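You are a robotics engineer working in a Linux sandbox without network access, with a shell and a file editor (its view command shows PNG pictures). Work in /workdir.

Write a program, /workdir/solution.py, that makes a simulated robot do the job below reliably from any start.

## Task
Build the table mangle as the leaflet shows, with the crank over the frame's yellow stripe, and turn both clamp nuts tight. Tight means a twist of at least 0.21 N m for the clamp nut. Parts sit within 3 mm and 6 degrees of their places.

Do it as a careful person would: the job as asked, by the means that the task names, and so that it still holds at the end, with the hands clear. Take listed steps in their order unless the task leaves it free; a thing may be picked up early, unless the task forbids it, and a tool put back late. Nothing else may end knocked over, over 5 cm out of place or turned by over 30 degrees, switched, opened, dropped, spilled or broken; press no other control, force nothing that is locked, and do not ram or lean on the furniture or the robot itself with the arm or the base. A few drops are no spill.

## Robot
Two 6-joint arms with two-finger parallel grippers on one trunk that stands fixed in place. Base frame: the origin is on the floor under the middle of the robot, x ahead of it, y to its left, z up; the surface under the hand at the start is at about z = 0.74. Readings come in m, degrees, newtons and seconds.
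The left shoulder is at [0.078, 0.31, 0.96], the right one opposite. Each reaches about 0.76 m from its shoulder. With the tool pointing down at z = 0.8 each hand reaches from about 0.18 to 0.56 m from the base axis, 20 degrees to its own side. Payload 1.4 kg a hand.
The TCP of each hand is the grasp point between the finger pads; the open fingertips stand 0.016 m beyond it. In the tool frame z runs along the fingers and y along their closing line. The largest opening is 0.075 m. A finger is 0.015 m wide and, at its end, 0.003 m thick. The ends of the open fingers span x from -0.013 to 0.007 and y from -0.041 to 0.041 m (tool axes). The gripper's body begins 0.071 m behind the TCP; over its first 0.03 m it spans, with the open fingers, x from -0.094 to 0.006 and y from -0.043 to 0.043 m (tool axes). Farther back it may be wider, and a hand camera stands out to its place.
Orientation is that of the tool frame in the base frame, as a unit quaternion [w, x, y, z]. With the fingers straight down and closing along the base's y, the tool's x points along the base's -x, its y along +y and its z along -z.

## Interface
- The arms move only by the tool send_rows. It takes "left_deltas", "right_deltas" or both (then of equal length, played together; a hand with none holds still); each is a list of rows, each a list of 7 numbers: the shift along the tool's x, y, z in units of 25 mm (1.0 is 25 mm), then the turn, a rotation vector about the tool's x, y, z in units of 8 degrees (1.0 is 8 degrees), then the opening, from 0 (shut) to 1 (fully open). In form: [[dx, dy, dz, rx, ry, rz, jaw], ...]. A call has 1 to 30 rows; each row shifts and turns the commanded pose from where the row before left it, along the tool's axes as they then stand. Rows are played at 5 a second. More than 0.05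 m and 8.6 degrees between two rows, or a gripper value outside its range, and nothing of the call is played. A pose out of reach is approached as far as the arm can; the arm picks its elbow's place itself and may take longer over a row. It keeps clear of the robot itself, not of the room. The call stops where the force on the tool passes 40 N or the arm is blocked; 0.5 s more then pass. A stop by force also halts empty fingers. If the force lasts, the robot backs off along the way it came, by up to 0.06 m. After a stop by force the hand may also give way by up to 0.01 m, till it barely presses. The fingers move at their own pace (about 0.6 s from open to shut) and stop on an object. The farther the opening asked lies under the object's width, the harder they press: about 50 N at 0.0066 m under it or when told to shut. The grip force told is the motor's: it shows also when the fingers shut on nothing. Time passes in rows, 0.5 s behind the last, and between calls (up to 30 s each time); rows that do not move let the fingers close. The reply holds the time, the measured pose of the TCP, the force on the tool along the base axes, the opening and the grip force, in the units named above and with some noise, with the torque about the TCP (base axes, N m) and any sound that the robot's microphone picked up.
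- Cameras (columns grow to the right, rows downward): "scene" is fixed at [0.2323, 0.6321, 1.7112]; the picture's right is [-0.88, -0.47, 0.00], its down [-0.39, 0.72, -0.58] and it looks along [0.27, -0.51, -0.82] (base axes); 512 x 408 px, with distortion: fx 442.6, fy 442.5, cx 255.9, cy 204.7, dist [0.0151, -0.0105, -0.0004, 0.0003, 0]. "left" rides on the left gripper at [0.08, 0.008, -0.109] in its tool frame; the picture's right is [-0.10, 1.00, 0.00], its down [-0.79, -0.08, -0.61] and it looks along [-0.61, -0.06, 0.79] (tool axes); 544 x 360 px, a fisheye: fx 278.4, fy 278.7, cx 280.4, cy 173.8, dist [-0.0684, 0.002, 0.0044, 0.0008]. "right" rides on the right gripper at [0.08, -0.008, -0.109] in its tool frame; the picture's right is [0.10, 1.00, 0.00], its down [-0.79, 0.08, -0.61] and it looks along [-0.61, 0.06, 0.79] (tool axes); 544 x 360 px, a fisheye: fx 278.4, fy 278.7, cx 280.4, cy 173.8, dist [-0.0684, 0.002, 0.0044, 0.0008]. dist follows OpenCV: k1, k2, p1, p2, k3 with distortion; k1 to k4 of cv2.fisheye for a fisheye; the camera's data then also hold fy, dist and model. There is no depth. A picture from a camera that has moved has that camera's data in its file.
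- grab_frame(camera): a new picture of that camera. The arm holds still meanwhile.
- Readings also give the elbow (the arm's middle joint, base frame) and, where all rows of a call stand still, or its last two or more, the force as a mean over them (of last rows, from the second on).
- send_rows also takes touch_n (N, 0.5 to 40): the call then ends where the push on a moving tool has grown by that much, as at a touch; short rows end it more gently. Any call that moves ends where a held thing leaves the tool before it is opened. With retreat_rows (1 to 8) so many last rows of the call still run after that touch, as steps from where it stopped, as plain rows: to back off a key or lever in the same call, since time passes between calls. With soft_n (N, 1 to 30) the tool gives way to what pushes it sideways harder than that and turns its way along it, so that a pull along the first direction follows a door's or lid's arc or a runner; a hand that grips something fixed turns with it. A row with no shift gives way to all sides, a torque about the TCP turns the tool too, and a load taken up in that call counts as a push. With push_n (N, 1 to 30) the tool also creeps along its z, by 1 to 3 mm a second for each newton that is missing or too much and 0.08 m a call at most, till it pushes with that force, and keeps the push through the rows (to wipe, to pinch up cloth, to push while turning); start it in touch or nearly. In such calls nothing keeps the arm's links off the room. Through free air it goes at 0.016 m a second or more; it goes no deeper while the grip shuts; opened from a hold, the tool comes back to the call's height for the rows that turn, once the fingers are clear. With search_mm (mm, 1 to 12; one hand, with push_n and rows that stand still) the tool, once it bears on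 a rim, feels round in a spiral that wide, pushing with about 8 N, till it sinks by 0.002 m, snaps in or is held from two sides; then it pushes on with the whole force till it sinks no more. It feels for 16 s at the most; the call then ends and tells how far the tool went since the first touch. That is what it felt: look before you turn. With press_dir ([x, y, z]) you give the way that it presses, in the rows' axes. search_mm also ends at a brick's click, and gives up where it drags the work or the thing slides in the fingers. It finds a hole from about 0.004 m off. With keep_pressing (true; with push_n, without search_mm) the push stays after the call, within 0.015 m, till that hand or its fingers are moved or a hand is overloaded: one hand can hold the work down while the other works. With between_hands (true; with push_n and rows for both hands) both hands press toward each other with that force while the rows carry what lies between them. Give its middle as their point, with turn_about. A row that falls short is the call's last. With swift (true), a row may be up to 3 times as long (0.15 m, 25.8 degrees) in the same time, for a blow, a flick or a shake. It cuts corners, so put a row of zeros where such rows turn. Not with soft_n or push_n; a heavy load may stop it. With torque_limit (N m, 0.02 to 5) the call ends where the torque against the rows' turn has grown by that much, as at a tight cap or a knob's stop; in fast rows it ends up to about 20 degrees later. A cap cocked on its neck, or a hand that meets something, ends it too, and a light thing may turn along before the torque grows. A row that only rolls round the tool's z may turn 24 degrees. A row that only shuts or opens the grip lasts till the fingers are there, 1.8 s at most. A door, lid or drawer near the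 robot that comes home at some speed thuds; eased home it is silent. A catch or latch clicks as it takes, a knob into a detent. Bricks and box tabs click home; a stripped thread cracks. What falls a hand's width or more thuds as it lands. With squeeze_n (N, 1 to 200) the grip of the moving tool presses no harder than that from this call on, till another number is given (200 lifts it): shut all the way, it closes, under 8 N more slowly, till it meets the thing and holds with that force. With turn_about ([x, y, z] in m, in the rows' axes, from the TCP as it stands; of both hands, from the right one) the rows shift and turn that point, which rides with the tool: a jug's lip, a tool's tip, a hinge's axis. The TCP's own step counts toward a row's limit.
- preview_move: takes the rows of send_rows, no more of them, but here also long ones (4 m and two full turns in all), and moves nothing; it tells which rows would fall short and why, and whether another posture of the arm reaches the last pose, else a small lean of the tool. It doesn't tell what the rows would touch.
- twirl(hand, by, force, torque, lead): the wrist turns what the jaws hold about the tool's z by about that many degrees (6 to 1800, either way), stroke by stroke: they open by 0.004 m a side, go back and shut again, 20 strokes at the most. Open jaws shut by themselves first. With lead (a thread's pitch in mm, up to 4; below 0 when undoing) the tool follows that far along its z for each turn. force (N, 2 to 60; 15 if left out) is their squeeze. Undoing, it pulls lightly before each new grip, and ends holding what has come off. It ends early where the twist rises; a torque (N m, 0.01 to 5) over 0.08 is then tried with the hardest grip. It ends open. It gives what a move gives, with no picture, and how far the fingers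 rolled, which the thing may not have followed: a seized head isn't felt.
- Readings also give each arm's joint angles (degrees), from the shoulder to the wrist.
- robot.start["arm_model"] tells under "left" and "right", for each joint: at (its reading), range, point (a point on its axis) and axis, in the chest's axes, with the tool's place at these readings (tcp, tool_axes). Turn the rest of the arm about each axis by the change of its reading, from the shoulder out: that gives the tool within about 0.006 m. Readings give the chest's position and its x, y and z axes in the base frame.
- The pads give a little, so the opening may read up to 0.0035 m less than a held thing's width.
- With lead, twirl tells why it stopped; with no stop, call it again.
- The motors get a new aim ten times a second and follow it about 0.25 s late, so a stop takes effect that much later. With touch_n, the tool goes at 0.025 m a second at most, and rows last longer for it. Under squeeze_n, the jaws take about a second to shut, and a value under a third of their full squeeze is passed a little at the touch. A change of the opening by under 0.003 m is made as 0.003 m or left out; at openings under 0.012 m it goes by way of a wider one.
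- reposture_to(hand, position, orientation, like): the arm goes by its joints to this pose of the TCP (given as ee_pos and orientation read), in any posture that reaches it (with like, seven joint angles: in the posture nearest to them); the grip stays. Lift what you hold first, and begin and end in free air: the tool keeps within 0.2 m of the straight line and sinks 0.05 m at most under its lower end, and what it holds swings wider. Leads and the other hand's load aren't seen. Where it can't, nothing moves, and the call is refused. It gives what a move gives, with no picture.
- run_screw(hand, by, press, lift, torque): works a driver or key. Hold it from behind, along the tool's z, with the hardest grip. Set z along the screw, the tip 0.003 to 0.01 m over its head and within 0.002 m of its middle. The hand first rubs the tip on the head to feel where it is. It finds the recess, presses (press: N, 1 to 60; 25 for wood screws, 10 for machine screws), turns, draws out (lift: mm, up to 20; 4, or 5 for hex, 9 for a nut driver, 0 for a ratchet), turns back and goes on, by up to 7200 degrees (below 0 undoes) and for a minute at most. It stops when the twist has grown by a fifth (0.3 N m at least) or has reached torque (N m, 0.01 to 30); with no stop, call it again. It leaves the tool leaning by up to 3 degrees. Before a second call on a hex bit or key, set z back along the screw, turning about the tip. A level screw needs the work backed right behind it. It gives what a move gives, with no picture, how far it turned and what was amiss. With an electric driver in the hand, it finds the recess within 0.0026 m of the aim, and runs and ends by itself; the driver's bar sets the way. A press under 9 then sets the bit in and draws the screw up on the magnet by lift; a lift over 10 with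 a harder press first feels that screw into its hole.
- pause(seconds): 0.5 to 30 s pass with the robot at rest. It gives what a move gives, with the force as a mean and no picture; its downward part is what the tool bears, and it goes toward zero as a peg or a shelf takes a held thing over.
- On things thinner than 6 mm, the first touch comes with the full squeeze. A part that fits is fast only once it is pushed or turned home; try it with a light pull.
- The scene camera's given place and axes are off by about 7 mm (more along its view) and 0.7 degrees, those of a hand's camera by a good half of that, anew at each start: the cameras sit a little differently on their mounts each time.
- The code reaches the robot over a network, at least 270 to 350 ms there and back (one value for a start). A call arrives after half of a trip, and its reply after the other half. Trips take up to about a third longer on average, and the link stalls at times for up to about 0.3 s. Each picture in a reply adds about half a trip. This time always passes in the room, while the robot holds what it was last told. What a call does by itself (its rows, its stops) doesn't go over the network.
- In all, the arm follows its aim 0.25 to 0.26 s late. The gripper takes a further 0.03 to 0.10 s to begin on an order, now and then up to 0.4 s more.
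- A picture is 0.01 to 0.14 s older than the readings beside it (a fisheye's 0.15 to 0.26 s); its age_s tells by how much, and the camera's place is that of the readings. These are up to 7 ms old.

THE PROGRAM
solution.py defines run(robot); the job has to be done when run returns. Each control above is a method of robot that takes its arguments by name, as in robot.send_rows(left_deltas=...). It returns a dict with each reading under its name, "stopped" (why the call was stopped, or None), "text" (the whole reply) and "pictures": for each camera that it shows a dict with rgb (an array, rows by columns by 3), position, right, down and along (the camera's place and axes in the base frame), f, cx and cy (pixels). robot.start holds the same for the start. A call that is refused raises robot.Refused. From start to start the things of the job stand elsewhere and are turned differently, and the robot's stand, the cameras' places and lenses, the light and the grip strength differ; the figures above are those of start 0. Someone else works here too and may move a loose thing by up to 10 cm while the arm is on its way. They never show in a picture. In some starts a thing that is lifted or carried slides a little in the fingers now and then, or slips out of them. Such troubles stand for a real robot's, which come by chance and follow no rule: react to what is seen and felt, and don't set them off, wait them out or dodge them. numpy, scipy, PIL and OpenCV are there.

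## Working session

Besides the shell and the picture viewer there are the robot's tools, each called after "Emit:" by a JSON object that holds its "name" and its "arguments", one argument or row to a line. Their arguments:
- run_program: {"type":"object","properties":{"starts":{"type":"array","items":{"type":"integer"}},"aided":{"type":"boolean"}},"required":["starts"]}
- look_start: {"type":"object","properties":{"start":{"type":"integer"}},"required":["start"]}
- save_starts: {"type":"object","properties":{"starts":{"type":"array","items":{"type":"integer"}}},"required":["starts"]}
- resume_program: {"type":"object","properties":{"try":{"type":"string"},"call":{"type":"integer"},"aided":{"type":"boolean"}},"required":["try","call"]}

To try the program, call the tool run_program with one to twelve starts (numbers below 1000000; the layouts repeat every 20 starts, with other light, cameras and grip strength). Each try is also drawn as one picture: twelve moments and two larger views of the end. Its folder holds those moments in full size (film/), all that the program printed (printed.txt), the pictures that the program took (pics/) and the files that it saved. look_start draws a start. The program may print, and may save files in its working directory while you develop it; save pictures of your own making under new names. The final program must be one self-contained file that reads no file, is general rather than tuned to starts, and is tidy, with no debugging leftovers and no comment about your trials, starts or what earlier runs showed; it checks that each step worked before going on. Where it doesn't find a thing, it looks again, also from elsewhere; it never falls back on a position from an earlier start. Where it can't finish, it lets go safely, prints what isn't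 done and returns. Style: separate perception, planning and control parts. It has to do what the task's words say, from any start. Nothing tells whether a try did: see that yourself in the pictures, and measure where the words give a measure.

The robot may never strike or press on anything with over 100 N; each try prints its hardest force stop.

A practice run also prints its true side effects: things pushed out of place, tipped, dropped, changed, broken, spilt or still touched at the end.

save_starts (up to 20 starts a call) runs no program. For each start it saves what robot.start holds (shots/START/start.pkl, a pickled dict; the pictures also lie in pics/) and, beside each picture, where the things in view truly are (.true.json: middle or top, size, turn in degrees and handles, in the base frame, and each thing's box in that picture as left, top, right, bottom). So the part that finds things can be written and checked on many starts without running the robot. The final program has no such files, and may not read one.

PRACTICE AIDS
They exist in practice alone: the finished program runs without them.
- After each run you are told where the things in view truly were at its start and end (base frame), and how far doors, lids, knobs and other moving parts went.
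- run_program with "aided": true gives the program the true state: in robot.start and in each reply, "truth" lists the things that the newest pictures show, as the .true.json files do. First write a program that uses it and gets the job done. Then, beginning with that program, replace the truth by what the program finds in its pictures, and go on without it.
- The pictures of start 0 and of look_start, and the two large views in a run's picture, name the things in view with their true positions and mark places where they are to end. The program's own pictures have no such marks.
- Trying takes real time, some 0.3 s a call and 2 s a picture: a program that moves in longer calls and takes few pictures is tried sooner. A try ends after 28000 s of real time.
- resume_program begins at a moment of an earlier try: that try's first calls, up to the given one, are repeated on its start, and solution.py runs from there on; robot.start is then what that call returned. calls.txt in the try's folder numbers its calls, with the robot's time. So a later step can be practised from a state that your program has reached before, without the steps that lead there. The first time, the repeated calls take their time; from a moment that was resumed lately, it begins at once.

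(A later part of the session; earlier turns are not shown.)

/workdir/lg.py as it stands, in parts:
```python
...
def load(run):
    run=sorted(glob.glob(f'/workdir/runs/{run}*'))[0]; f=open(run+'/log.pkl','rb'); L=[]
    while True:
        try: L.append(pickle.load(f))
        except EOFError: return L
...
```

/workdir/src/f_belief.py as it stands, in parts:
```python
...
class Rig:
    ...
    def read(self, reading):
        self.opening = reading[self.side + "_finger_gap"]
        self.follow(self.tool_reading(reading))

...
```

Emit:
{"name": "run_program", "arguments": {
  "starts": [74,78,100,102,104,105,106,107,109,111,114,116],
  "aided": true
}}

```text
start 74: the program ran to its end; ended at 1842 s after 647 calls; force stops 0; side effects: none; picture: runs/048_start74/film.png
truly, at the start (base frame, m): mangle frame middle [0.549, -0.046, 0.836], turned -88.0 degrees; crank roller middle [0.426, 0.171, 0.759], turned 1.0 degrees; pressure roller middle [0.392, 0.258, 0.766], turned 1.0 degrees; drip pan middle [0.426, 0.4, 0.75], turned -19.0 degrees; mangle top bar middle [0.442, -0.293, 0.768], turned 15.0 degrees; bearing block middle [0.307, 0.066, 0.753], turned -72.0 degrees; feed board middle [0.483, -0.448, 0.758], turned 15.0 degrees; rubber spring middle [0.363, -0.091, 0.748], turned -49.0 degrees; bearing block middle [0.375, 0.03, 0.753], turned -3.0 degrees; feed board middle [0.464, -0.375, 0.758], turned 15.0 degrees; rubber spring middle [0.396, -0.169, 0.748], turned 159.0 degrees; clamp nut middle [0.311, -0.075, 0.747], turned -30.0 degrees; clamp nut middle [0.421, -0.055, 0.747], turned -46.0 degrees; ribbed board middle [0.461, -0.366, 0.747], turned -75.0 degrees; roller rest middle [0.393, 0.223, 0.754], turned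 -89.0 degrees
truly, at the end (base frame, m): mangle frame middle [0.434, -0.02, 0.836], turned -92.0 degrees; crank roller middle [0.416, -0.051, 0.81], turned -92.0 degrees; pressure roller middle [0.434, -0.019, 0.86], turned -92.0 degrees; drip pan middle [0.433, -0.019, 0.762], turned -92.0 degrees; mangle top bar middle [0.433, -0.02, 0.922], turned 88.0 degrees; bearing block middle [0.431, -0.13, 0.885], turned 88.0 degrees; feed board middle [0.491, -0.022, 0.826], turned 88.0 degrees; rubber spring middle [0.437, 0.091, 0.898], turned 27.0 degrees; bearing block middle [0.437, 0.091, 0.885], turned 88.0 degrees; feed board middle [0.377, -0.019, 0.826], turned 88.0 degrees; rubber spring middle [0.431, -0.129, 0.898], turned 142.0 degrees; clamp nut middle [0.453, -0.13, 0.923], turned -40.0 degrees; clamp nut middle [0.415, 0.091, 0.923], turned -38.0 degrees; ribbed board middle [0.461, -0.366, 0.747], turned -75.0 degrees; roller rest middle [0.393, 0.223, 0.754], turned -89.0 degrees
[118 357s] STOPPED stopped in row 24 (left hand): the arm was blocked; the commanded pose is now the measured
None
[647 1842s] NOTE fitted 12 tight 2
[647 1842s] end, cpu 104

start 78: the program ran to its end; ended at 1993 s after 704 calls; force stops 0; side effects: none; picture: runs/048_start78/film.png
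truly, at the start (base frame, m): mangle frame middle [0.63, -0.041, 0.836], turned -72.0 degrees; crank roller middle [0.621, 0.178, 0.759], turned 0.0 degrees; pressure roller middle [0.588, 0.267, 0.766], turned 0.0 degrees; drip pan middle [0.56, 0.437, 0.75], turned -3.0 degrees; mangle top bar middle [0.604, -0.301, 0.767], turned -169.0 degrees; bearing block middle [0.44, 0.02, 0.753], turned 74.0 degrees; feed board middle [0.544, -0.469, 0.758], turned 10.0 degrees; rubber spring middle [0.478, -0.144, 0.748], turned -130.0 degrees; bearing block middle [0.482, -0.066, 0.753], turned 177.0 degrees; feed board middle [0.531, -0.395, 0.758], turned 10.0 degrees; rubber spring middle [0.562, -0.222, 0.748], turned -94.0 degrees; clamp nut middle [0.432, 0.132, 0.747], turned 27.0 degrees; clamp nut middle [0.411, -0.209, 0.747], turned 81.0 degrees; ribbed board middle [0.529, -0.385, 0.747], turned -80.0 degrees; roller rest middle [0.588, 0.232, 0.754], turned -90.0 degrees
truly, at the end (base frame, m): mangle frame middle [0.477, -0.008, 0.836], turned -92.0 degrees; crank roller middle [0.459, -0.04, 0.81], turned -92.0 degrees; pressure roller middle [0.477, -0.007, 0.86], turned -92.0 degrees; drip pan middle [0.476, -0.008, 0.762], turned -92.0 degrees; mangle top bar middle [0.476, -0.009, 0.922], turned -92.0 degrees; bearing block middle [0.474, -0.118, 0.885], turned 88.0 degrees; feed board middle [0.533, -0.009, 0.826], turned 88.0 degrees; bearing block middle [0.48, 0.102, 0.885], turned -92.0 degrees; feed board middle [0.42, -0.006, 0.826], turned 88.0 degrees; rubber spring middle [0.474, -0.118, 0.898], turned -97.0 degrees; clamp nut middle [0.458, 0.103, 0.923], turned 15.0 degrees; clamp nut middle [0.496, -0.119, 0.923], turned -25.0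 degrees; ribbed board middle [0.529, -0.385, 0.747], turned -80.0 degrees
[123 337s] SETBACK a drip pan isn't where it was
[227 627s] STOPPED stopped in row 5 (left hand): the held thing left the tool; the commanded pose is now the 
[227 627s] SETBACK the left arm was stopped: stopped in row 5 (left hand): the held thing left the tool; the 
[578 1643s] STOPPED stopped in row 15 (right hand): the held thing left the tool; the commanded pose is now th
[578 1643s] SETBACK the right arm was stopped: stopped in row 15 (right hand): the held thing left the tool; t
[671 1935s] SETBACK the fingers didn't close on a clamp nut
None
[704 1993s] NOTE fitted 12 tight 2
[704 1993s] end, cpu 107

start 100: the program ran to its end; ended at 1738 s after 605 calls; force stops 0; side effects: none; picture: runs/048_start100/film.png
truly, at the start (base frame, m): mangle frame middle [0.555, 0.059, 0.836], turned -93.0 degrees; crank roller middle [0.548, 0.279, 0.759], turned 8.0 degrees; pressure roller middle [0.503, 0.362, 0.766], turned 8.0 degrees; drip pan middle [0.616, 0.486, 0.75], turned 22.0 degrees; mangle top bar middle [0.573, -0.191, 0.766], turned 5.0 degrees; bearing block middle [0.343, 0.248, 0.753], turned 43.0 degrees; feed board middle [0.515, -0.384, 0.758], turned 12.0 degrees; rubber spring middle [0.488, -0.118, 0.748], turned -55.0 degrees; bearing block middle [0.359, 0.038, 0.753], turned -136.0 degrees; feed board middle [0.499, -0.311, 0.758], turned 12.0 degrees; rubber spring middle [0.426, 0.033, 0.748], turned 116.0 degrees; clamp nut middle [0.371, -0.098, 0.747], turned -85.0 degrees; clamp nut middle [0.327, -0.163, 0.747], turned -124.0 degrees; ribbed board middle [0.497, -0.301, 0.747], turned -78.0 degrees; roller rest middle [0.508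, 0.327, 0.754], turned -82.0 degrees
truly, at the end (base frame, m): mangle frame middle [0.435, 0.047, 0.836], turned -89.0 degrees; crank roller middle [0.416, 0.014, 0.815], turned -89.0 degrees; pressure roller middle [0.436, 0.047, 0.86], turned -89.0 degrees; drip pan middle [0.436, 0.047, 0.762], turned -89.0 degrees; mangle top bar middle [0.435, 0.047, 0.922], turned 91.0 degrees; bearing block middle [0.437, -0.063, 0.886], turned 91.0 degrees; feed board middle [0.491, 0.047, 0.826], turned 91.0 degrees; feed board middle [0.379, 0.045, 0.826], turned 91.0 degrees; rubber spring middle [0.437, -0.062, 0.899], turned 58.0 degrees; clamp nut middle [0.412, 0.157, 0.923], turned -95.0 degrees; clamp nut middle [0.459, -0.063, 0.923], turned -120.0 degrees; roller rest middle [0.508, 0.327, 0.754], turned -82.0 degrees; ribbed board middle [0.497, -0.301, 0.747], turned -78.0 degrees
None
[605 1738s] NOTE fitted 12 tight 2
[605 1738s] end, cpu 84

start 102: the program ran to its end; ended at 1973 s after 671 calls; force stops 0; side effects: none; picture: runs/048_start102/film.png
truly, at the start (base frame, m): mangle frame middle [0.602, -0.082, 0.836], turned -95.0 degrees; crank roller middle [0.609, 0.181, 0.759], turned 0.0 degrees; pressure roller middle [0.577, 0.27, 0.766], turned 0.0 degrees; drip pan middle [0.552, 0.423, 0.75], turned 7.0 degrees; mangle top bar middle [0.534, -0.305, 0.768], turned -11.0 degrees; bearing block middle [0.38, -0.03, 0.753], turned 138.0 degrees; feed board middle [0.555, -0.477, 0.758], turned -14.0 degrees; rubber spring middle [0.387, 0.068, 0.748], turned 57.0 degrees; bearing block middle [0.438, 0.088, 0.753], turned -153.0 degrees; feed board middle [0.572, -0.404, 0.758], turned -14.0 degrees; rubber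 spring middle [0.393, -0.19, 0.748], turned 69.0 degrees; clamp nut middle [0.463, -0.061, 0.747], turned 127.0 degrees; clamp nut middle [0.417, -0.329, 0.747], turned -67.0 degrees; roller rest middle [0.577, 0.235, 0.754], turned -90.0 degrees; ribbed board middle [0.575, -0.394, 0.747], turned -104.0 degrees
truly, at the end (base frame, m): mangle frame middle [0.437, -0.009, 0.836], turned -92.0 degrees; crank roller middle [0.416, -0.04, 0.815], turned -92.0 degrees; pressure roller middle [0.437, -0.008, 0.86], turned -92.0 degrees; drip pan middle [0.436, -0.008, 0.762], turned -92.0 degrees; mangle top bar middle [0.436, -0.009, 0.922], turned 88.0 degrees; bearing block middle [0.434, -0.119, 0.886], turned -92.0 degrees; feed board middle [0.493, -0.011, 0.826], turned 88.0 degrees; bearing block middle [0.44, 0.102, 0.886], turned -92.0 degrees; feed board middle [0.38, -0.007, 0.826], turned 88.0 degrees; rubber spring middle [0.433, -0.119, 0.899], turned 52.0 degrees; clamp nut middle [0.418, 0.102, 0.923], turned 134.0 degrees; clamp nut middle [0.455, -0.119, 0.923], turned -30.0 degrees; ribbed board middle [0.575, -0.394, 0.747], turned -104.0 degrees
[26 52s] NOTE rolle 0.00/0.43? LOST
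[230 697s] SETBACK a pressure roller has shifted in the fingers
None
[671 1972s] NOTE fitted 12 tight 2
[671 1972s] end, cpu 107

start 104: the program ran to its end; ended at 1705 s after 578 calls; force stops 0; side effects: none; picture: runs/048_start104/film.png
truly, at the start (base frame, m): mangle frame middle [0.529, -0.039, 0.836], turned -91.0 degrees; crank roller middle [0.513, 0.185, 0.759], turned -7.0 degrees; pressure roller middle [0.412, 0.462, 0.76], turned -16.0 degrees; drip pan middle [0.384, 0.363, 0.75], turned -4.0 degrees; mangle top bar middle [0.497, -0.277, 0.765], turned -166.0 degrees; bearing block middle [0.328, -0.135, 0.753], turned -105.0 degrees; feed board middle [0.525, -0.49, 0.758], turned 8.0 degrees; rubber spring middle [0.285, -0.197, 0.748], turned 72.0 degrees; bearing block middle [0.401, -0.082, 0.753], turned 16.0 degrees; feed board middle [0.514, -0.416, 0.758], turned 8.0 degrees; rubber spring middle [0.33, -0.32, 0.748], turned -130.0 degrees; clamp nut middle [0.311, -0.395, 0.747], turned -135.0 degrees; clamp nut middle [0.288, -0.039, 0.747], turned 44.0 degrees; ribbed board middle [0.513, -0.406, 0.747], turned -82.0 degrees; roller rest middle [0.487, 0.242, 0.754], turned -97.0 degrees
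truly, at the end (base frame, m): mangle frame middle [0.435, -0.005, 0.836], turned -91.0 degrees; crank roller middle [0.416, -0.036, 0.815], turned -91.0 degrees; pressure roller middle [0.436, -0.005, 0.86], turned -91.0 degrees; drip pan middle [0.435, -0.004, 0.762], turned -91.0 degrees; mangle top bar middle [0.435, -0.006, 0.922], turned -91.0 degrees; bearing block middle [0.438, 0.105, 0.886], turned -91.0 degrees; feed board middle [0.492, -0.005, 0.826], turned 89.0 degrees; rubber spring middle [0.437, 0.105, 0.899], turned 143.0 degrees; bearing block middle [0.434, -0.116, 0.886], turned 89.0 degrees; feed board middle [0.379, -0.005, 0.826], turned 89.0 degrees; rubber spring middle [0.433, -0.116, 0.899], turned -131.0 degrees; clamp nut middle [0.455, -0.115, 0.923], turned -83.0 degrees; clamp nut middle [0.415, 0.105, 0.923], turned 64.0 degrees; ribbed board middle [0.513, -0.406, 0.747], turned -82.0 degrees; roller rest middle [0.487, 0.242, 0.754], turned -97.0 degrees
[26 50s] NOTE ribbe 0.82/0.82? 7,-0 BAD
[82 240s] SETBACK a drip pan isn't where it was
None
[578 1705s] NOTE fitted 12 tight 2
[578 1705s] end, cpu 94

start 105: the program ran to its end; ended at 1678 s after 560 calls; force stops 0; side effects: none; picture: runs/048_start105/film.png
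truly, at the start (base frame, m): mangle frame middle [0.516, -0.036, 0.836], turned -87.0 degrees; crank roller middle [0.475, 0.178, 0.759], turned 3.0 degrees; pressure roller middle [0.437, 0.264, 0.766], turned 3.0 degrees; drip pan middle [0.491, 0.427, 0.75], turned 41.0 degrees; mangle top bar middle [0.485, -0.244, 0.767], turned 176.0 degrees; bearing block middle [0.309, 0.082, 0.753], turned 46.0 degrees; feed board middle [0.567, -0.445, 0.758], turned -2.0 degrees; rubber spring middle [0.288, 0.183, 0.748], turned 129.0 degrees; bearing block middle [0.369, -0.04, 0.753], turned -92.0 degrees; feed board middle [0.569, -0.37, 0.758], turned -2.0 degrees; rubber spring middle [0.382, -0.111, 0.748], turned 63.0 degrees; clamp nut middle [0.32, -0.192, 0.747], turned -20.0 degrees; clamp nut middle [0.314, -0.124, 0.747], turned -176.0 degrees; roller rest middle [0.439, 0.229, 0.754], turned -87.0 degrees; ribbed board middle [0.57, -0.36, 0.747], turned -92.0 degrees
truly, at the end (base frame, m): mangle frame middle [0.437, 0.005, 0.836], turned -93.0 degrees; crank roller middle [0.418, -0.026, 0.81], turned -93.0 degrees; pressure roller middle [0.437, 0.006, 0.86], turned -93.0 degrees; drip pan middle [0.436, 0.005, 0.762], turned -93.0 degrees; mangle top bar middle [0.437, 0.006, 0.922], turned -92.0 degrees; feed board middle [0.493, 0.002, 0.826], turned 87.0 degrees; bearing block middle [0.432, -0.106, 0.885], turned -93.0 degrees; feed board middle [0.38, 0.007, 0.826], turned 87.0 degrees; rubber spring middle [0.432, -0.106, 0.898], turned 34.0 degrees; clamp nut middle [0.454, -0.106, 0.923], turned -45.0 degrees; clamp nut middle [0.42, 0.116, 0.923], turned -166.0 degrees; roller rest middle [0.439, 0.229, 0.754], turned -87.0 degrees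; ribbed board middle [0.57, -0.36, 0.747], turned -92.0 degrees
[26 50s] NOTE rolle 0.00/0.42? LOST
[455 1372s] STOPPED stopped in row 9 (right hand): the held thing left the tool; the commanded pose is now the
[455 1372s] SETBACK the right arm was stopped: stopped in row 9 (right hand): the held thing left the tool; th
None
[560 1678s] NOTE fitted 12 tight 2
[560 1678s] end, cpu 86

start 106: the program ran to its end; ended at 1844 s after 641 calls; force stops 0; side effects: none; picture: runs/048_start106/film.png
truly, at the start (base frame, m): mangle frame middle [0.566, 0.066, 0.836], turned -89.0 degrees; crank roller middle [0.48, 0.29, 0.759], turned 3.0 degrees; pressure roller middle [0.442, 0.377, 0.766], turned 3.0 degrees; drip pan middle [0.57, 0.484, 0.75], turned -16.0 degrees; mangle top bar middle [0.596, -0.18, 0.768], turned -175.0 degrees; bearing block middle [0.408, 0.073, 0.753], turned 108.0 degrees; feed board middle [0.563, -0.35, 0.758], turned 1.0 degrees; rubber spring middle [0.394, -0.063, 0.748], turned -116.0 degrees; bearing block middle [0.354, 0.143, 0.753], turned -146.0 degrees; feed board middle [0.561, -0.275, 0.758], turned 1.0 degrees; rubber spring middle [0.328, -0.131, 0.748], turned 26.0 degrees; clamp nut middle [0.417, -0.173, 0.747], turned -140.0 degrees; clamp nut middle [0.409, 0.0, 0.747], turned -4.0 degrees; roller rest middle [0.444, 0.342, 0.754], turned -87.0 degrees; ribbed board middle [0.561, -0.265, 0.747], turned -89.0 degrees
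truly, at the end (base frame, m): mangle frame middle [0.423, 0.053, 0.836], turned -91.0 degrees; crank roller middle [0.403, 0.022, 0.815], turned -91.0 degrees; pressure roller middle [0.422, 0.053, 0.86], turned -91.0 degrees; drip pan middle [0.422, 0.054, 0.762], turned -91.0 degrees; mangle top bar middle [0.422, 0.054, 0.922], turned -91.0 degrees; bearing block middle [0.419, -0.057, 0.885], turned 89.0 degrees; feed board middle [0.478, 0.052, 0.826], turned 89.0 degrees; rubber spring middle [0.419, -0.057, 0.898], turned -117.0 degrees; bearing block middle [0.425, 0.163, 0.885], turned -91.0 degrees; feed board middle [0.366, 0.054, 0.826], turned 89.0 degrees; clamp nut middle [0.403, 0.164, 0.923], turned -154.0 degrees; clamp nut middle [0.442, -0.057, 0.923], turned -25.0 degrees; roller rest middle [0.444, 0.341, 0.754], turned -87.0 degrees; ribbed board middle [0.561, -0.265, 0.747], turned -89.0 degrees
[134 366s] SETBACK a drip pan isn't where it was
[531 1530s] STOPPED stopped in row 16 (right hand): the held thing left the tool; the commanded pose is now th
[531 1530s] SETBACK the right arm was stopped: stopped in row 16 (right hand): the held thing left the tool; t
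None
[641 1844s] NOTE fitted 12 tight 2
[641 1844s] end, cpu 98

start 107: the program ran to its end; ended at 1844 s after 626 calls; force stops 0; side effects: none; picture: runs/048_start107/film.png
truly, at the start (base frame, m): mangle frame middle [0.59, -0.055, 0.836], turned -94.0 degrees; crank roller middle [0.483, 0.15, 0.759], turned -2.0 degrees; pressure roller middle [0.453, 0.239, 0.766], turned -2.0 degrees; drip pan middle [0.457, 0.427, 0.75], turned -19.0 degrees; mangle top bar middle [0.522, -0.284, 0.768], turned -9.0 degrees; bearing block middle [0.291, 0.092, 0.753], turned 89.0 degrees; feed board middle [0.475, -0.465, 0.758], turned -1.0 degrees; rubber spring middle [0.443, -0.047, 0.748], turned -62.0 degrees; bearing block middle [0.367, -0.028, 0.753], turned 152.0 degrees; feed board middle [0.477, -0.39, 0.758], turned -1.0 degrees; rubber spring middle [0.352, -0.219, 0.748], turned -79.0 degrees; clamp nut middle [0.398, -0.093, 0.747], turned -89.0 degrees; clamp nut middle [0.293, -0.24, 0.747], turned 127.0 degrees; ribbed board middle [0.477, -0.38, 0.747], turned -91.0 degrees; roller rest middle [0.452, 0.204, 0.754], turned -92.0 degrees
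truly, at the end (base frame, m): mangle frame middle [0.44, -0.021, 0.836], turned -91.0 degrees; crank roller middle [0.422, -0.053, 0.81], turned -91.0 degrees; pressure roller middle [0.44, -0.02, 0.86], turned -91.0 degrees; drip pan middle [0.44, -0.02, 0.762], turned -91.0 degrees; mangle top bar middle [0.441, -0.02, 0.922], turned 89.0 degrees; bearing block middle [0.442, 0.09, 0.885], turned 89.0 degrees; feed board middle [0.496, -0.021, 0.826], turned 89.0 degrees; bearing block middle [0.438, -0.131, 0.885], turned 89.0 degrees; feed board middle [0.383, -0.02, 0.826], turned 89.0 degrees; rubber spring middle [0.438, -0.131, 0.898], turned -96.0 degrees; clamp nut middle [0.46, -0.131, 0.923], turned -95.0 degrees; clamp nut middle [0.42, 0.09, 0.923], turned 134.0 degrees; ribbed board middle [0.477, -0.38, 0.747], turned -91.0 degrees; roller rest middle [0.452, 0.204, 0.754], turned -92.0 degrees
[26 50s] NOTE rolle 0.00/0.36? LOST
[191 573s] SETBACK the fingers didn't close on a bearing block
[609 1812s] STOPPED stopped in row 3 (left hand): the held thing left the tool; the commanded pose is now the 
[609 1812s] SETBACK the left arm was stopped: stopped in row 3 (left hand): the held thing left the tool; the 
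None
[626 1843s] NOTE fitted 12 tight 2
[626 1843s] end, cpu 119

start 109: the program ran to its end; ended at 1665 s after 558 calls; force stops 0; side effects: none; picture: runs/048_start109/film.png
truly, at the start (base frame, m): mangle frame middle [0.532, -0.087, 0.836], turned -80.0 degrees; crank roller middle [0.514, 0.122, 0.759], turned 0.0 degrees; pressure roller middle [0.48, 0.21, 0.766], turned 0.0 degrees; drip pan middle [0.537, 0.384, 0.75], turned -114.0 degrees; mangle top bar middle [0.511, -0.362, 0.768], turned -171.0 degrees; bearing block middle [0.353, -0.123, 0.753], turned 81.0 degrees; feed board middle [0.445, -0.53, 0.758], turned 4.0 degrees; rubber spring middle [0.32, -0.059, 0.748], turned -98.0 degrees; bearing block middle [0.314, -0.269, 0.753], turned -174.0 degrees; feed board middle [0.439, -0.455, 0.758], turned 4.0 degrees; rubber spring middle [0.486, -0.283, 0.748], turned 26.0 degrees; clamp nut middle [0.326, 0.039, 0.747], turned 102.0 degrees; clamp nut middle [0.317, -0.215, 0.747], turned 48.0 degrees; ribbed board middle [0.438, -0.445, 0.747], turned -86.0 degrees; roller rest middle [0.481, 0.175, 0.754], turned -90.0 degrees
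truly, at the end (base frame, m): mangle frame middle [0.435, -0.05, 0.836], turned -91.0 degrees; crank roller middle [0.417, -0.081, 0.81], turned -91.0 degrees; pressure roller middle [0.435, -0.049, 0.86], turned -91.0 degrees; drip pan middle [0.434, -0.049, 0.762], turned 89.0 degrees; mangle top bar middle [0.434, -0.051, 0.922], turned -91.0 degrees; bearing block middle [0.438, 0.06, 0.885], turned 89.0 degrees; feed board middle [0.491, -0.051, 0.826], turned 89.0 degrees; rubber spring middle [0.437, 0.061, 0.898], turned -37.0 degrees; bearing block middle [0.433, -0.161, 0.885], turned -91.0 degrees; feed board middle [0.378, -0.049, 0.826], turned 89.0 degrees; rubber spring middle [0.432, -0.161, 0.898], turned -74.0 degrees; clamp nut middle [0.415, 0.06, 0.923], turned 94.0 degrees; clamp nut middle [0.454, -0.161, 0.923], turned 82.0 degrees; ribbed board middle [0.438, -0.445, 0.747], turned -86.0 degrees; roller rest middle [0.48, 0.176, 0.754], turned -89.0 degrees
[196 589s] SETBACK a rubber spring isn't where it was
None
[558 1665s] NOTE fitted 12 tight 2
[558 1665s] end, cpu 100

start 111: the program ran to its end; ended at 1830 s after 653 calls; force stops 0; side effects: none; picture: runs/048_start111/film.png
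truly, at the start (base frame, m): mangle frame middle [0.553, -0.055, 0.836], turned -99.0 degrees; crank roller middle [0.497, 0.193, 0.759], turned 2.0 degrees; pressure roller middle [0.461, 0.281, 0.766], turned 2.0 degrees; drip pan middle [0.509, 0.451, 0.75], turned -47.0 degrees; mangle top bar middle [0.543, -0.336, 0.768], turned -3.0 degrees; bearing block middle [0.277, -0.009, 0.753], turned -152.0 degrees; feed board middle [0.534, -0.496, 0.758], turned -3.0 degrees; rubber spring middle [0.377, 0.004, 0.748], turned 9.0 degrees; bearing block middle [0.349, 0.054, 0.753], turned 10.0 degrees; feed board middle [0.538, -0.421, 0.758], turned -3.0 degrees; rubber spring middle [0.364, -0.08, 0.748], turned 121.0 degrees; clamp nut middle [0.417, -0.055, 0.747], turned -150.0 degrees; clamp nut middle [0.311, -0.103, 0.747], turned 41.0 degrees; ribbed board middle [0.539, -0.411, 0.747], turned -93.0 degrees; roller rest middle [0.462, 0.246, 0.754], turned -88.0 degrees
truly, at the end (base frame, m): mangle frame middle [0.422, -0.004, 0.836], turned -91.0 degrees; crank roller middle [0.404, -0.036, 0.81], turned -91.0 degrees; pressure roller middle [0.422, -0.003, 0.86], turned -91.0 degrees; drip pan middle [0.421, -0.003, 0.762], turned -91.0 degrees; mangle top bar middle [0.421, -0.004, 0.922], turned 89.0 degrees; bearing block middle [0.421, -0.114, 0.885], turned 89.0 degrees; feed board middle [0.478, -0.004, 0.826], turned 89.0 degrees; bearing block middle [0.424, 0.106, 0.885], turned 89.0 degrees; feed board middle [0.365, -0.004, 0.826], turned 89.0 degrees; rubber spring middle [0.42, -0.114, 0.898], turned 74.0 degrees; clamp nut middle [0.442, -0.114, 0.923], turned 153.0 degrees; clamp nut middle [0.401, 0.106, 0.923], turned 52.0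 degrees; roller rest middle [0.463, 0.246, 0.754], turned -88.0 degrees; ribbed board middle [0.539, -0.411, 0.747], turned -93.0 degrees
[634 1795s] SETBACK the fingers didn't close on a clamp nut
None
[653 1829s] NOTE fitted 12 tight 2
[653 1829s] end, cpu 87

start 114: the program ran to its end; ended at 1777 s after 602 calls; force stops 0; side effects: none; picture: runs/048_start114/film.png
truly, at the start (base frame, m): mangle frame middle [0.549, -0.046, 0.836], turned -88.0 degrees; crank roller middle [0.426, 0.171, 0.759], turned 1.0 degrees; pressure roller middle [0.392, 0.258, 0.766], turned 1.0 degrees; drip pan middle [0.426, 0.4, 0.75], turned -19.0 degrees; mangle top bar middle [0.442, -0.293, 0.768], turned 15.0 degrees; bearing block middle [0.307, 0.066, 0.753], turned -72.0 degrees; feed board middle [0.483, -0.448, 0.758], turned 15.0 degrees; rubber spring middle [0.363, -0.091, 0.748], turned -49.0 degrees; bearing block middle [0.375, 0.03, 0.753], turned -3.0 degrees; feed board middle [0.464, -0.375, 0.758], turned 15.0 degrees; rubber spring middle [0.396, -0.169, 0.748], turned 159.0 degrees; clamp nut middle [0.311, -0.075, 0.747], turned -30.0 degrees; clamp nut middle [0.421, -0.055, 0.747], turned -46.0 degrees; roller rest middle [0.393, 0.223, 0.754], turned -89.0 degrees; ribbed board middle [0.461, -0.366, 0.747], turned -75.0 degrees
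truly, at the end (base frame, m): mangle frame middle [0.436, -0.021, 0.836], turned -91.0 degrees; crank roller middle [0.419, -0.052, 0.81], turned -91.0 degrees; pressure roller middle [0.437, -0.02, 0.86], turned -91.0 degrees; drip pan middle [0.436, -0.02, 0.762], turned -91.0 degrees; mangle top bar middle [0.436, -0.021, 0.922], turned 88.0 degrees; bearing block middle [0.434, -0.131, 0.885], turned 89.0 degrees; feed board middle [0.493, -0.022, 0.826], turned 89.0 degrees; rubber spring middle [0.439, 0.09, 0.898], turned 27.0 degrees; bearing block middle [0.439, 0.09, 0.885], turned 89.0 degrees; feed board middle [0.38, -0.019, 0.826], turned 89.0 degrees; rubber spring middle [0.434, -0.131, 0.898], turned 143.0 degrees; clamp nut middle [0.456, -0.131, 0.923], turned -39.0 degrees; clamp nut middle [0.417, 0.09, 0.923], turned -41.0 degrees; ribbed board middle [0.461, -0.365, 0.747], turned -75.0 degrees; roller rest middle [0.393, 0.224, 0.754], turned -89.0 degrees
[110 339s] STOPPED stopped in row 24 (left hand): the arm was blocked; the commanded pose is now the measured
None
[602 1777s] NOTE fitted 12 tight 2
[602 1777s] end, cpu 118

start 116: the program ran to its end; ended at 2202 s after 741 calls; force stops 0; side effects: none; picture: runs/048_start116/film.png
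truly, at the start (base frame, m): mangle frame middle [0.545, -0.04, 0.836], turned -90.0 degrees; crank roller middle [0.536, 0.17, 0.759], turned -1.0 degrees; pressure roller middle [0.505, 0.259, 0.766], turned -1.0 degrees; drip pan middle [0.559, 0.421, 0.75], turned -9.0 degrees; mangle top bar middle [0.464, -0.246, 0.768], turned 170.0 degrees; bearing block middle [0.333, -0.119, 0.753], turned -62.0 degrees; feed board middle [0.46, -0.439, 0.758], turned 10.0 degrees; rubber spring middle [0.345, 0.15, 0.748], turned -145.0 degrees; bearing block middle [0.377, -0.028, 0.753], turned -160.0 degrees; feed board middle [0.447, -0.366, 0.758], turned 10.0 degrees; rubber spring middle [0.428, -0.14, 0.748], turned 30.0 degrees; clamp nut middle [0.388, 0.088, 0.747], turned 22.0 degrees; clamp nut middle [0.438, -0.555, 0.747], turned -87.0 degrees; ribbed board middle [0.445, -0.356, 0.747], turned -80.0 degrees; roller rest middle [0.505, 0.224, 0.754], turned -91.0 degrees
truly, at the end (base frame, m): mangle frame middle [0.434, 0.01, 0.836], turned -91.0 degrees; crank roller middle [0.419, -0.022, 0.806], turned -91.0 degrees; pressure roller middle [0.435, 0.01, 0.86], turned -91.0 degrees; drip pan middle [0.434, 0.011, 0.762], turned -91.0 degrees; mangle top bar middle [0.433, 0.009, 0.922], turned -92.0 degrees; bearing block middle [0.437, 0.12, 0.885], turned -91.0 degrees; feed board middle [0.491, 0.009, 0.826], turned 89.0 degrees; bearing block middle [0.432, -0.101, 0.885], turned -91.0 degrees; feed board middle [0.377, 0.011, 0.826], turned 89.0 degrees; rubber spring middle [0.432, -0.1, 0.898], turned 38.0 degrees; clamp nut middle [0.415, 0.12, 0.923], turned 7.0 degrees; clamp nut middle [0.453, -0.101, 0.923], turned -48.0 degrees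; ribbed board middle [0.445, -0.356, 0.747], turned -80.0 degrees; roller rest middle [0.505, 0.224, 0.754], turned -91.0 degrees
[25 50s] NOTE ribbe 0.76/0.76? 12,-0 BAD rolle 0.00/0.38? LOST
[136 414s] STOPPED stopped in row 18 (right hand): the arm was blocked; the commanded pose is now the measure
[240 722s] SETBACK a bearing block isn't where it was
[261 769s] NOTE rolle 0.00/0.17 LOST
[448 1320s] SETBACK something holds the right hand up
[707 2134s] STOPPED stopped in row 1 (left hand): the held thing left the tool; the commanded pose is now the 
[707 2134s] SETBACK the left arm was stopped: stopped in row 1 (left hand): the held thing left the tool; the 
None
[741 2202s] NOTE fitted 12 tight 2
[741 2202s] end, cpu 101
```

```bash
cd /workdir && cp -r src bak/src_048 && cat sh.sh && ./sh.sh 048_start74 108 126 220; echo; ./sh.sh 048_start116 126 144 220; echo; ./sh.sh 048_start116 436 456 220
```

```text
#!/bin/bash
# sh.sh run from to : dev log between two call numbers
grep -v "TEXT stops so far: [0-9]*\(, the hardest at [0-9]* N\)\?$" runs/$1/dev.txt | awk -v a=$2 -v b=$3 '{n=substr($1,2)+0} n>=a&&n<=b' | sed 's/ fr \[.*//; s/  */ /g; s/\[ /[/g; s/ [0-9]*s\]/]/' | cut -c1-${4:-140}
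[109] jaws left 33.6 F 0.1
[111] spot l clamp nut True sc 0.49 n 127 su 1.3 / sc 0.48 n 127 su 0.6 err [1.5 -0.3 0.6]
[111] lies clamp nut believed 0 [1.05, 0.51]
[111] spot l clamp nut True sc 0.49 n 127 su 0.3 err [1.4 -0.4 0.7]
[111] ===== pull
[117] jaws left 14.0 F 53.7
[117] haul
[118] STOPPED stopped in row 24 (left hand): the arm was blocked; the commanded pose is now the measured one
[118] TEXT stops so far: 1 | stopped in row 24 (left hand): the arm was blocked; the commanded pose is now the measured one
[120] jaws left 42.0 F 0.1
[122] check_frame
[123] turn_to right frame
[125] ===== pull

[133] spot r frame True sc 0.55 n 946 su 3.1 mo [1.3 3.5 -0.7 0.4 -0.1 -0.3] / sc 0.55 n 945 su 2.3 err [1.5 0.2 -0.1]
[135] jaws left 13.9 F 50.3 right 13.9 F 50.0
[135] haul
[136] STOPPED stopped in row 18 (right hand): the arm was blocked; the commanded pose is now the measured one
[136] TEXT stops so far: 1 | stopped in row 18 (right hand): the arm was blocked; the commanded pose is now the measured one
[138] jaws left 42.0 F 0.1 right 42.0 F 0.1
[142] spot r frame True sc 0.55 n 1078 su 1.5 / sc 0.55 n 1078 su 1.0 err [0.7 1. -0.1]
[142] check_frame
[143] turn_to left frame

[436] rest [-0.2 0.4 0.1] [0.5 0.4 -0. ]
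[437] rub [-2.2 -3.6 1.8] [-0.8 -3.7 -0.2]
[438] rub [1.1 -0.7 0.6] [1. -0.7 0. ]
[439] rub [-1.7 1.9 0.2] [3.2 1.7 -0.6]
[440] rub [1.8 1.3 0.5] [2. 1.3 -0.8]
[441] rub [3.7 -0.6 0.8] [5.7 -0.6 -0.9]
[442] rub [3. -0.6 -6.7] [10.5 -1.1 -14.1]
[443] turn_to left top bar
[445] spot r top bar True sc 0.40 n 187 su 3.5 mo [-0. -0.1 0.4 0.2 -0.7 0.7] / sc 0.72 n 192 su 0.7 mo [-0.9 0.2 -0.4 -2. -3.7 -0.1] err [1. 4.5 0.6]
[446] spot l frame True sc 0.55 n 113 su 4.7 mo [4.5 -6.4 -1.2 -0.3 -0.2 -0.5] err [7.5 2.9 -0.3]
[446] spot l top bar True sc 0.57 n 218 su 4.6 mo [0.8 3.4 1. 1. 0.4 0.5] / sc 0.62 n 218 su 1.1 mo [1. 4.4 0.5 1.8 0.6 0.9] err [4.4 3.2 1.2]
[448] SETBACK something holds the right hand up
[448] put_aside right
[449] set_down right right (30, 0, 0) cost 0.1
[452] spot r top bar True sc 0.73 n 191 su 4.3 mo [-0.1 -4.3 0.1 -0.2 -0.4 -0.9] / sc 0.74 n 192 su 1.0 err [3. -4.9 2.3]
[453] lower [3.7 3.5 1.1]
[453] let_go right
[455] jaws right 18.8 F 0.0
```

```bash
cd /workdir && cat rp.py | head -40; grep -l "arm was blocked" runs/04[4-8]*/dev.txt | wc -l; ls -d runs/04[4-8]* | wc -l; python - <<'E'
exec(open('rp.py').read())
for run,n in (('048_start74',118),('048_start114',110),('048_start116',136)):
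    L=load(run)
    for k in (n-1,n,n+1):
        name,kw,rep=L[k]
        for s in ('left','right'):
            if s+'_deltas' in kw:
                print(run,k,s,len(kw[s+'_deltas']),np.round(rep[s+'_ee_pos'],3),np.round(rep[s+'_ft_force'],1),np.round(rep[s+'_wrist_torque'],2),rep.get(s+'_joint angles'))
E
```

```text
from lg import *
import os
CFG=dict(log=0); _cwd=os.getcwd(); os.chdir('/tmp'); exec(open('/workdir/src/z_dev.py').read()); os.chdir(_cwd)
class End(Exception): pass
class Fake:
    class Refused(Exception): pass
    def __init__(s,L,i): s.L,s.i,s.start=L,i,L[i][2]
    def __getattr__(s,name):
        def call(**kw):
            s.i+=1
            if s.i>=len(s.L) or s.L[s.i][0]!=name or s.i>s.stop: raise End
            return s.L[s.i][2]
        return call
def ckpt(run,n):
    return Loader(open(sorted(glob.glob(f'/workdir/runs/{run}*'))[0]+f'/ck{n}.pkl','rb')).load()
def replay(run,n,do,stop=10**9,first=0,L=None):
    """first: call number at which the run's log begins"""
    global TAP
    L=L or load(run); fake=Fake(L,n-first); fake.stop=stop-first
    TAP=Tap(fake); TAP.n=n; job=ckpt(run,n)
    try: do(job)
    except End: pass
    return job
7
36
048_start74 117 left 3 [0.5 0.  0.8] [ 0.7  0.4 -0.3] [-0.1  0.   0. ] [37.9, 29.2, 0.0, 113.5, -6.4, 116.0, 29.6]
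048_start74 118 left 24 [0.4 0.  0.8] [ 1.4 -1.   0.7] [ 0.3 -0.   0.3] [49.4, 31.9, 0.0, 105.4, 15.3, 128.2, 57.5]
048_start74 119 left 5 [0.4 0.  0.8] [1.3 0.4 0.7] [0.  0.2 0.1] [49.4, 31.9, 0.0, 105.4, 15.3, 128.1, 57.5]
048_start114 109 left 3 [0.5 0.  0.8] [-0.3 -0.3  0.2] [0.  0.  0.1] [38.1, 29.2, 0.0, 113.4, -6.0, 116.3, 29.8]
048_start114 110 left 24 [0.4 0.  0.8] [ 2.3 -1.5 -0.3] [0.3 0.  0.3] [49.5, 32.0, 0.0, 105.1, 15.8, 128.3, 57.8]
048_start114 111 left 5 [0.4 0.  0.8] [ 0.5 -0.5 -0.6] [0.1 0.2 0.2] [49.5, 32.0, 0.0, 105.1, 15.7, 128.2, 57.8]
048_start116 135 left 3 [0.4 0.1 0.8] [ 0.9 -0.1 -0.1] [0.1 0.  0.1] [37.7, 24.6, 0.0, 123.0, -4.6, 113.6, 28.3]
048_start116 135 right 3 [ 0.4 -0.1  0.8] [ 1.4  0.5 -0.6] [-0.2  0.1  0. ] [31.5, 14.0, 0.0, 138.3, -16.5, 111.1, 27.7]
048_start116 136 left 18 [0.4 0.1 0.8] [-0.2  2.5  1.7] [-0.2  0.  -0.1] [37.3, 13.0, 0.0, 140.4, -9.8, 112.9, 28.1]
048_start116 136 right 18 [ 0.4 -0.1  0.8] [2.8 1.6 0.2] [-0.3 -0.1 -0.2] [45.0, 11.9, 0.0, 139.5, -9.3, 119.0, 40.1]
048_start116 137 left 5 [0.4 0.1 0.8] [ 1.  -0.2  0.4] [-0.1 -0.  -0.1] [37.3, 13.0, 0.0, 140.4, -9.8, 112.9, 28.1]
048_start116 137 right 5 [ 0.4 -0.1  0.8] [0.8 0.1 1.1] [-0.2  0.1 -0.3] [45.0, 11.9, 0.0, 139.5, -9.4, 118.9, 40.1]
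```

```bash
cd /workdir && sed -n 80,289p src/z_dev.py | cut -c1-260
```

```text
QUIET = [False]
@hook(Sight, 'spot')
def _(orig, self, picture, thing, *a, **k):
    LASTFIT.clear(); ok = orig(self, picture, thing, *a, **k)
    if QUIET[0] or (thing is self.frame and (LASTFIT[0].count < 50 or ok and len(LASTFIT) == 1 and LASTFIT[0].surprise < 3 and not CFG.get('verbose'))): return ok
    txt = ' / '.join(f'sc {f.score:.2f} n {f.count:.0f} su {f.surprise:.1f}' + (f' mo {mm(f.motion)}' if f.surprise > 3 or f is not LASTFIT[0] and f.score > LASTFIT[0].score + .05 else '') for f in LASTFIT)
    err = ''
    if TAP.truth and thing.kind is not CRANK_ROLLER:
        c = apply(thing.pose(), thing.kind.shape.middle); d = [c - t['centre'] for t in TAP.truth if KINDS.get(t['name']) is thing.kind.proper]
        e = [apply(self.frame.pose(), [0, 0, .096]) - t['centre'] for t in TAP.truth if KINDS.get(t['name']) is FRAME]
        if thing is self.frame: d = e
        if d: err = f'err {mm(min(d, key=np.linalg.norm))}' + (f' fr {mm(e[0])}' if e else '')
    say('  spot', picture.rig.side[0], thing.kind.name, bool(ok), txt, err)
    if CFG.get('log', 1): overlay(picture, thing.kind.shape, thing.seen_from(picture.rig.camera)[0], self.others(picture, thing), f'o{TAP.n:03d}_{thing.kind.name.split()[-1]}.jpg')
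    return ok

@hook(Sight, 'lies_in')
def _(orig, self, views, part):
    q = QUIET[0]; QUIET[0] = True; r = orig(self, views, part); QUIET[0] = q; L = part.kind.proper.lies
    say('  lies', part.kind.name, 'believed', L.index(part.kind), [round(float(max(x.rating for x in r if x.kind is l)), 2) for l in L]); return r

@hook(Sight, 'inspect')
def _(orig, self, picture, part, wider):
    k, T = part.kind, part.pose(); r = orig(self, picture, part, wider)
    if part.kind is not k or k.small and gap(T, part.pose())[1] > 25: say('NOTE', 'lie changed', k.name, k.proper.lies.index(k), k.proper.lies.index(part.kind), round(gap(T, part.pose())[1]))
    return r

def traced(name, ck=False):
    @hook(Job, name)
    def _(orig, self, *a, **k):
        what = ' '.join([name, *filter(None, map(nm, a))])
        checkpoint(self, what) if ck else say(what)
        return orig(self, *a, **k)
for name in ('place_frame', 'fit_part', 'pull', 'carry', 'tighten', 'set_upright'):
    if hasattr(Job, name): traced(name, True)
for name in ('survey', 'close_ups', 'check_frame', 'put_aside', 'take', 'set_down', 'insert', 'lay_in', 'look_around', 'let_go', 'haul', 'turn_to'): traced(name)

@hook(Job, 'offset_from_seat')
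def _(orig, self, part):
    r = orig(self, part); T = inv(self.frame.pose()) @ part.pose()
    say('  offset', mm(r), 'ends', *mm(apply(T, ends_of(part.kind)) - apply(seated(part.kind, T, part.seat), ends_of(part.kind)))[:2] if 0 else (apply(T, ends_of(part.kind)) - apply(seated(part.kind, T, part.seat), ends_of(part.kind))) * 1e3)
    return r

RUBS=[]
@hook(Job, 'rub')
def _(orig, self, arm, top, radii, settle=False):
    orig(self, arm, top, radii, settle); p = apply(arm.held.T, ends_of(arm.held.kind))
    m = (apply(arm.hand.pose(), p) - apply(top, p)) * 1e3
    say('  home' if settle else '  rub', *(m[:1] if arm.held.kind.small else m))

@hook(Job, 'rest_on')
def _(orig, self, arm, top):
    orig(self, arm, top); p = apply(arm.held.T, ends_of(arm.held.kind)); m = (apply(arm.hand.pose(), p) - apply(top, p)) * 1e3
    say('  rest', *(m[:1] if arm.held.kind.small else m))

def true_in_frame(kind):
    f = [t for t in TAP.truth or [] if KINDS.get(t['name']) is FRAME]
    return f and [(mm(apply(inv(from_truth(f[0])[1]), t['centre'])), round(wrap(t['yaw'] - f[0]['yaw'], 180)), t['tilt']) for t in TAP.truth if KINDS.get(t['name']) is kind and np.linalg.norm(np.subtract(t['centre'], f[0]['centre'])) < .17]

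@hook(Job, 'lower')
def _(orig, self, arm, H):
    orig(self, arm, H); say('  lower', mm(arm.hand.pose()[:3, 3] - H[:3, 3]))

@hook(Job, 'lean_on')
def _(orig, self, arm, H, force):
    r = orig(self, arm, H, force); say('  lean', mm(apply(inv(self.frame.pose()), apply(arm.held.pose(), [0, 0, .01]))), true_in_frame(PAN)); return r

@hook(Job, 'fit_part')
def _(orig, self, part):
    orig(self, part); say('DONE', part.kind.name, *(true_in_frame(part.kind) or []))

@hook(Job, 'slide_down')
def _(orig, self, arm, H):
    r = orig(self, arm, H); p = apply(arm.held.T, ends_of(arm.held.kind))
    if not r: say('  slide_down', r, *(apply(arm.hand.pose(), p) - apply(H, p)) * 1e3)
    return r

@hook(Drive, 'twist')
def _(orig, self, arm):
    r = orig(self, arm); say('  twist', r, 'yaw %.1f' % heading(arm.hand.pose() @ pose(DOWN)), 'gap %.1f' % (arm.opening * 1e3)); return r

@hook(Job, 'see_nut')
def _(orig, self, arm, nut):
    orig(self, arm, nut); say('  nut', nut.T[:3, 3] * 1e3, [(t['centre'][2], t['yaw']) for t in TAP.truth or [] if t['name'] == 'clamp nut'])

@hook(Drive, 'set_jaws')
def _(orig, self, openings, **k):
    orig(self, openings, **k)
    if abs(next(iter(openings.values())) - NUT.width - PLAY_TO_TAKE) > 1e-6: say('  jaws', *[f'{a.side} {a.opening * 1e3:.1f} F {self.reply[a.side + "_grip_force"]}' for a in openings])

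@hook(Drive, 'align')
def _(orig, self, arm, H, points, *a, **k):
    n = TAP.n; r = orig(self, arm, H, points, *a, **k)
    if TAP.n > n: say('  align', TAP.n - n, 'calls, miss', *(apply(arm.hand.pose(), points) - apply(H, points)) * 1e3)
    return r

@hook(Setback, '__init__')
def _(orig, self, *a): orig(self, *a); say('SETBACK', *a)

def truth_list():
    seen = {}
    for t in TRUTHS: seen[t['name'], tuple(np.round(t['centre'], 2))] = t
    L = []
    for t in seen.values():
        k, T = from_truth(t)
        if k and not any(k is k2 and gap(T, T2)[0] < .015 for k2, T2, _ in L): L.append((k, T, t))
    return L

def stock_error(th, L):
    c = [(T, t) for k, T, t in L if k is th.kind.proper]
    if th.lost or not c: return 'LOST' if th.lost else '?'
    T, t = min(c, key=lambda c: gap(c[0], th.pose())[0]); P = th.pose()
    d = apply(P, th.kind.shape.middle) - t['centre'] if th.kind is not CRANK_ROLLER else P[:3, 3] - T[:3, 3]
    a = 0 if th.kind.spin == 2 else wrap(heading(P) - heading(T), 180 if th.kind.reversible else 360)
    return f'{np.linalg.norm(d[:2]) * 1e3:.0f},{d[2] * 1e3:.0f}' + (f',{a:.0f}°' if abs(a) > 2.5 else '') + (f' roll {gap(T, P)[1]:.0f}' if th.kind is CRANK_ROLLER and gap(T, P)[1] > 8 else '') + (' BAD' if np.linalg.norm(d) > .007 or abs(a) > 8 else '')

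TRIALS = []; LIES = []
@hook(Sight, 'candidates')
def _(orig, self, thing, *a):
    r = orig(self, thing, *a); TRIALS[:] = [(t.rating, t.T) for t in r]; LIES[:] = [t.kind.proper.lies.index(t.kind) for t in r]; return r

@hook(Sight, 'find')
def _(orig, self, thing, views):
    TRIALS.clear(); ret = orig(self, thing, views)
    rivals = [r for r, T in TRIALS if thing.lost or gap(T, thing.T)[0] > .01 or not thing.kind.reversible and gap(T, thing.T)[1] > 60]
    thing.note = f'{0 if thing.lost else TRIALS[0][0]:.2f}/' + ','.join(f'{r:.2f}' for r in sorted(rivals)[::-1][:len(thing.kind.seats) or 1])
    if CFG.get('list') == thing.kind.name: print([(round(r, 2), *np.round(T[:3, 3] * 1e3).tolist(), round(heading(T)), l) for (r, T), l in zip(TRIALS, LIES)][:12])
    thing.note += '?' * len(ret) + (' lie%d' % thing.kind.proper.lies.index(thing.kind) if thing.kind is not thing.kind.proper else ''); return ret

@hook(Sight, 'take_stock')
def _(orig, self, pictures):
    QUIET[0] = True; lost = [t for t in self.things if t.lost]; ret = orig(self, pictures); QUIET[0] = False
    L = truth_list()
    self.report = [f'{t.kind.name.split()[0][:5]} {getattr(t, "note", "")} {stock_error(t, L)}' for t in lost]
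    say('stock', ' | '.join(self.report))
    if any('BAD' in r or 'LOST' in r for r in self.report): say('NOTE', *[r for r in self.report if 'BAD' in r or 'LOST' in r])
    return ret

@hook(Job, 'overview')
def _(orig, self):
    TRUTHS.clear(); return orig(self)

Sight.parts_of = lambda s, k: [t for t in s.things if t.kind is k]
TRUTHS = []
@hook(Sight, 'look')
def _(orig, self, *a, **k):
    p = orig(self, *a, **k)
    if k.get('fingers'): TRUTHS.extend(TAP.truth or [])
    return p

FINAL_RUN = run
def run(robot):
    global TAP
    TAP = Tap(robot); TRUTHS.extend(TAP.truth or [])
    try:
        if CFG.get('ck'):
            job = Loader(open(CFG['ck'], 'rb')).load(); TAP.n = int(CFG['ck'].split('ck')[-1][:-4]); job.drive.reply = robot.start
        else:
            job = Job(TAP)
        G['job'] = job; exec(CFG['do'], G)
        job.stand_clear()
        say('NOTE', 'fitted', sum(t.parent is job.frame for t in job.sight.things), 'tight', sum(t.tight for t in job.sight.things))
    except Exception:
        print("\n".join(f"{f.name}:{f.lineno} {f.line[:90]}" for f in traceback.extract_tb(sys.exc_info()[2])[2:] if f.name not in ("_", "<lambda>"))[-700:], repr(sys.exc_info()[1])[:300])
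    say('end, cpu', round(time.process_time()))

def quiet(job):
    try: return job.next_step()
    except Setback: return True

def after_slip(job, name, side, near, n):
    TAP.n = n
    for arm in job.arms: arm.read(TAP.start); arm.order = arm.joints.q.copy()
    arm = job.arms[side == 'right']; part = min(job.parts(KINDS[name]), key=lambda p: np.linalg.norm(p.pose()[:2, 3] - near))
    part.put(arm.hand, shift(z=.005) @ pose(DOWN), spread(2, 2)); arm.held = part; arm.jaw = 0.0
    say('NOTE', 'slipped', part.pose()[:3, 3] * 1e3)

def until(job, done, most=30):
    for _ in range(most):
        if done() or not quiet(job): break

def tumble(job, name, k=0, angle=-75, height=.012):
    part = [p for p in job.parts(KINDS[name]) if p.parent is not job.frame][k]; kind = part.kind; room = job.room(part)
    def tipped(T):
        T = T @ pose(ry(angle), kind.shape.middle) @ shift(*-kind.shape.middle)
        return shift(z=height + TABLE - apply(T, kind.shape.corners)[:, 2].min()) @ T
    class Fixed(Site):
        def search(s, rig, hold):
            H = s.T @ hold; c = strain(rig, [shift(z=s.rise) @ H, H])
            return (c + s.tightness(rig, H), H) if c < math.inf else (c, None)
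    src = Site(kind, part.pose(), room); best = None
    for T in ranked(free_spots(kind, room), src.rigs(job.arms), job.arms, part.pose()[:3, 3])[:60]:
        for yaw in range(0, 360, 45):
            tr = direct(job.arms, src, Fixed(kind, tipped(T @ pose(rz(yaw))), room, play=PLAY_TO_LEAVE, needs=(1.5 * MM, 1.5 * MM)))
            if tr and (not best or tr.cost < best.cost): best = tr
        if best and best.cost < 6: break
    job.take(part, best); arm = best.rig; job.travel(arm, best.leave); job.let_go(arm, None, HOVER)
    part.lost, part.fell_from = True, part.pose(); part.put(None, part.fell_from, spread(50, 30)); part.tried.clear()
    job.sight.look(arm); say('NOTE', 'tumbled', [(t['centre'], t['tilt']) for t in TAP.truth if t['name'] == name])

def recover(job, most=6):
    keep = Job.fit_part; Job.fit_part = lambda self, part: None
    until(job, lambda: all(t.kind is t.kind.proper and not t.lost for t in job.loose()), most); Job.fit_part = keep
    for t in job.loose():
        if t.kind.small: say('end', t.kind.name, t.kind is t.kind.proper, t.lost, t.pose()[:3, 3] * 1e3)

def forget(job, n, *names):
    TAP.n = n
    for arm in job.arms: arm.read(TAP.start); arm.order = arm.joints.q.copy(); arm.jaw = arm.opening; arm.held = None
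    for part in job.parts(*(KINDS[name] for name in names)): part.lost = True; part.tried.clear()
```

```bash
cd /workdir && for r in 048_start100 048_start107 048_start116 048_start78; do echo == $r; grep -n "wrench\|tighten\|SETBACK" runs/$r/dev.txt | tail -14 | cut -c1-220; done; grep -h "TEXT" runs/048*/dev.txt | sed 's/^\[[^]]*\] //' | sed 's/[0-9.]\+/N/g' | sort | uniq -c | sort -rn | head -20
```

```text
== 048_start100
372:[409 1157s] ===== tighten clamp nut
422:[498 1426s] ===== tighten clamp nut
== 048_start107
152:[191 573s] SETBACK the fingers didn't close on a bearing block
396:[422 1217s] ===== tighten clamp nut
441:[514 1515s] ===== tighten clamp nut
492:[609 1812s] SETBACK the left arm was stopped: stopped in row 3 (left hand): the held thing left the tool; the commanded pose is now the measured one
494:[611 1815s] ===== tighten clamp nut
== 048_start116
262:[240 722s] SETBACK a bearing block isn't where it was
605:[448 1320s] SETBACK something holds the right hand up
769:[542 1581s] ===== tighten clamp nut
893:[628 1873s] ===== tighten clamp nut
1011:[707 2134s] SETBACK the left arm was stopped: stopped in row 1 (left hand): the held thing left the tool; the commanded pose is now the measured one
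1015:[709 2138s] ===== tighten clamp nut
== 048_start78
86:[123 337s] SETBACK a drip pan isn't where it was
166:[227 627s] SETBACK the left arm was stopped: stopped in row 5 (left hand): the held thing left the tool; the commanded pose is now the measured one
437:[486 1342s] ===== tighten clamp nut
482:[578 1643s] SETBACK the right arm was stopped: stopped in row 15 (right hand): the held thing left the tool; the commanded pose is now the measured one
484:[580 1646s] ===== tighten clamp nut
493:[592 1670s] ===== tighten clamp nut
530:[671 1935s] SETBACK the fingers didn't close on a clamp nut
532:[673 1938s] ===== tighten clamp nut
   1334 TEXT stops so far: N
      3 TEXT stopped in row N (right hand): the held thing left the tool; the commanded pose is now the measured one
      2 TEXT stops so far: N | stopped in row N (left hand): the arm was blocked; the commanded pose is now the measured one
      2 TEXT stopped in row N (left hand): the held thing left the tool; the commanded pose is now the measured one
      1 TEXT stops so far: N | stopped in row N (right hand): the arm was blocked; the commanded pose is now the measured one
      1 TEXT stops so far: N | stopped in row N (left hand): the held thing left the tool; the commanded pose is now the measured one
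```

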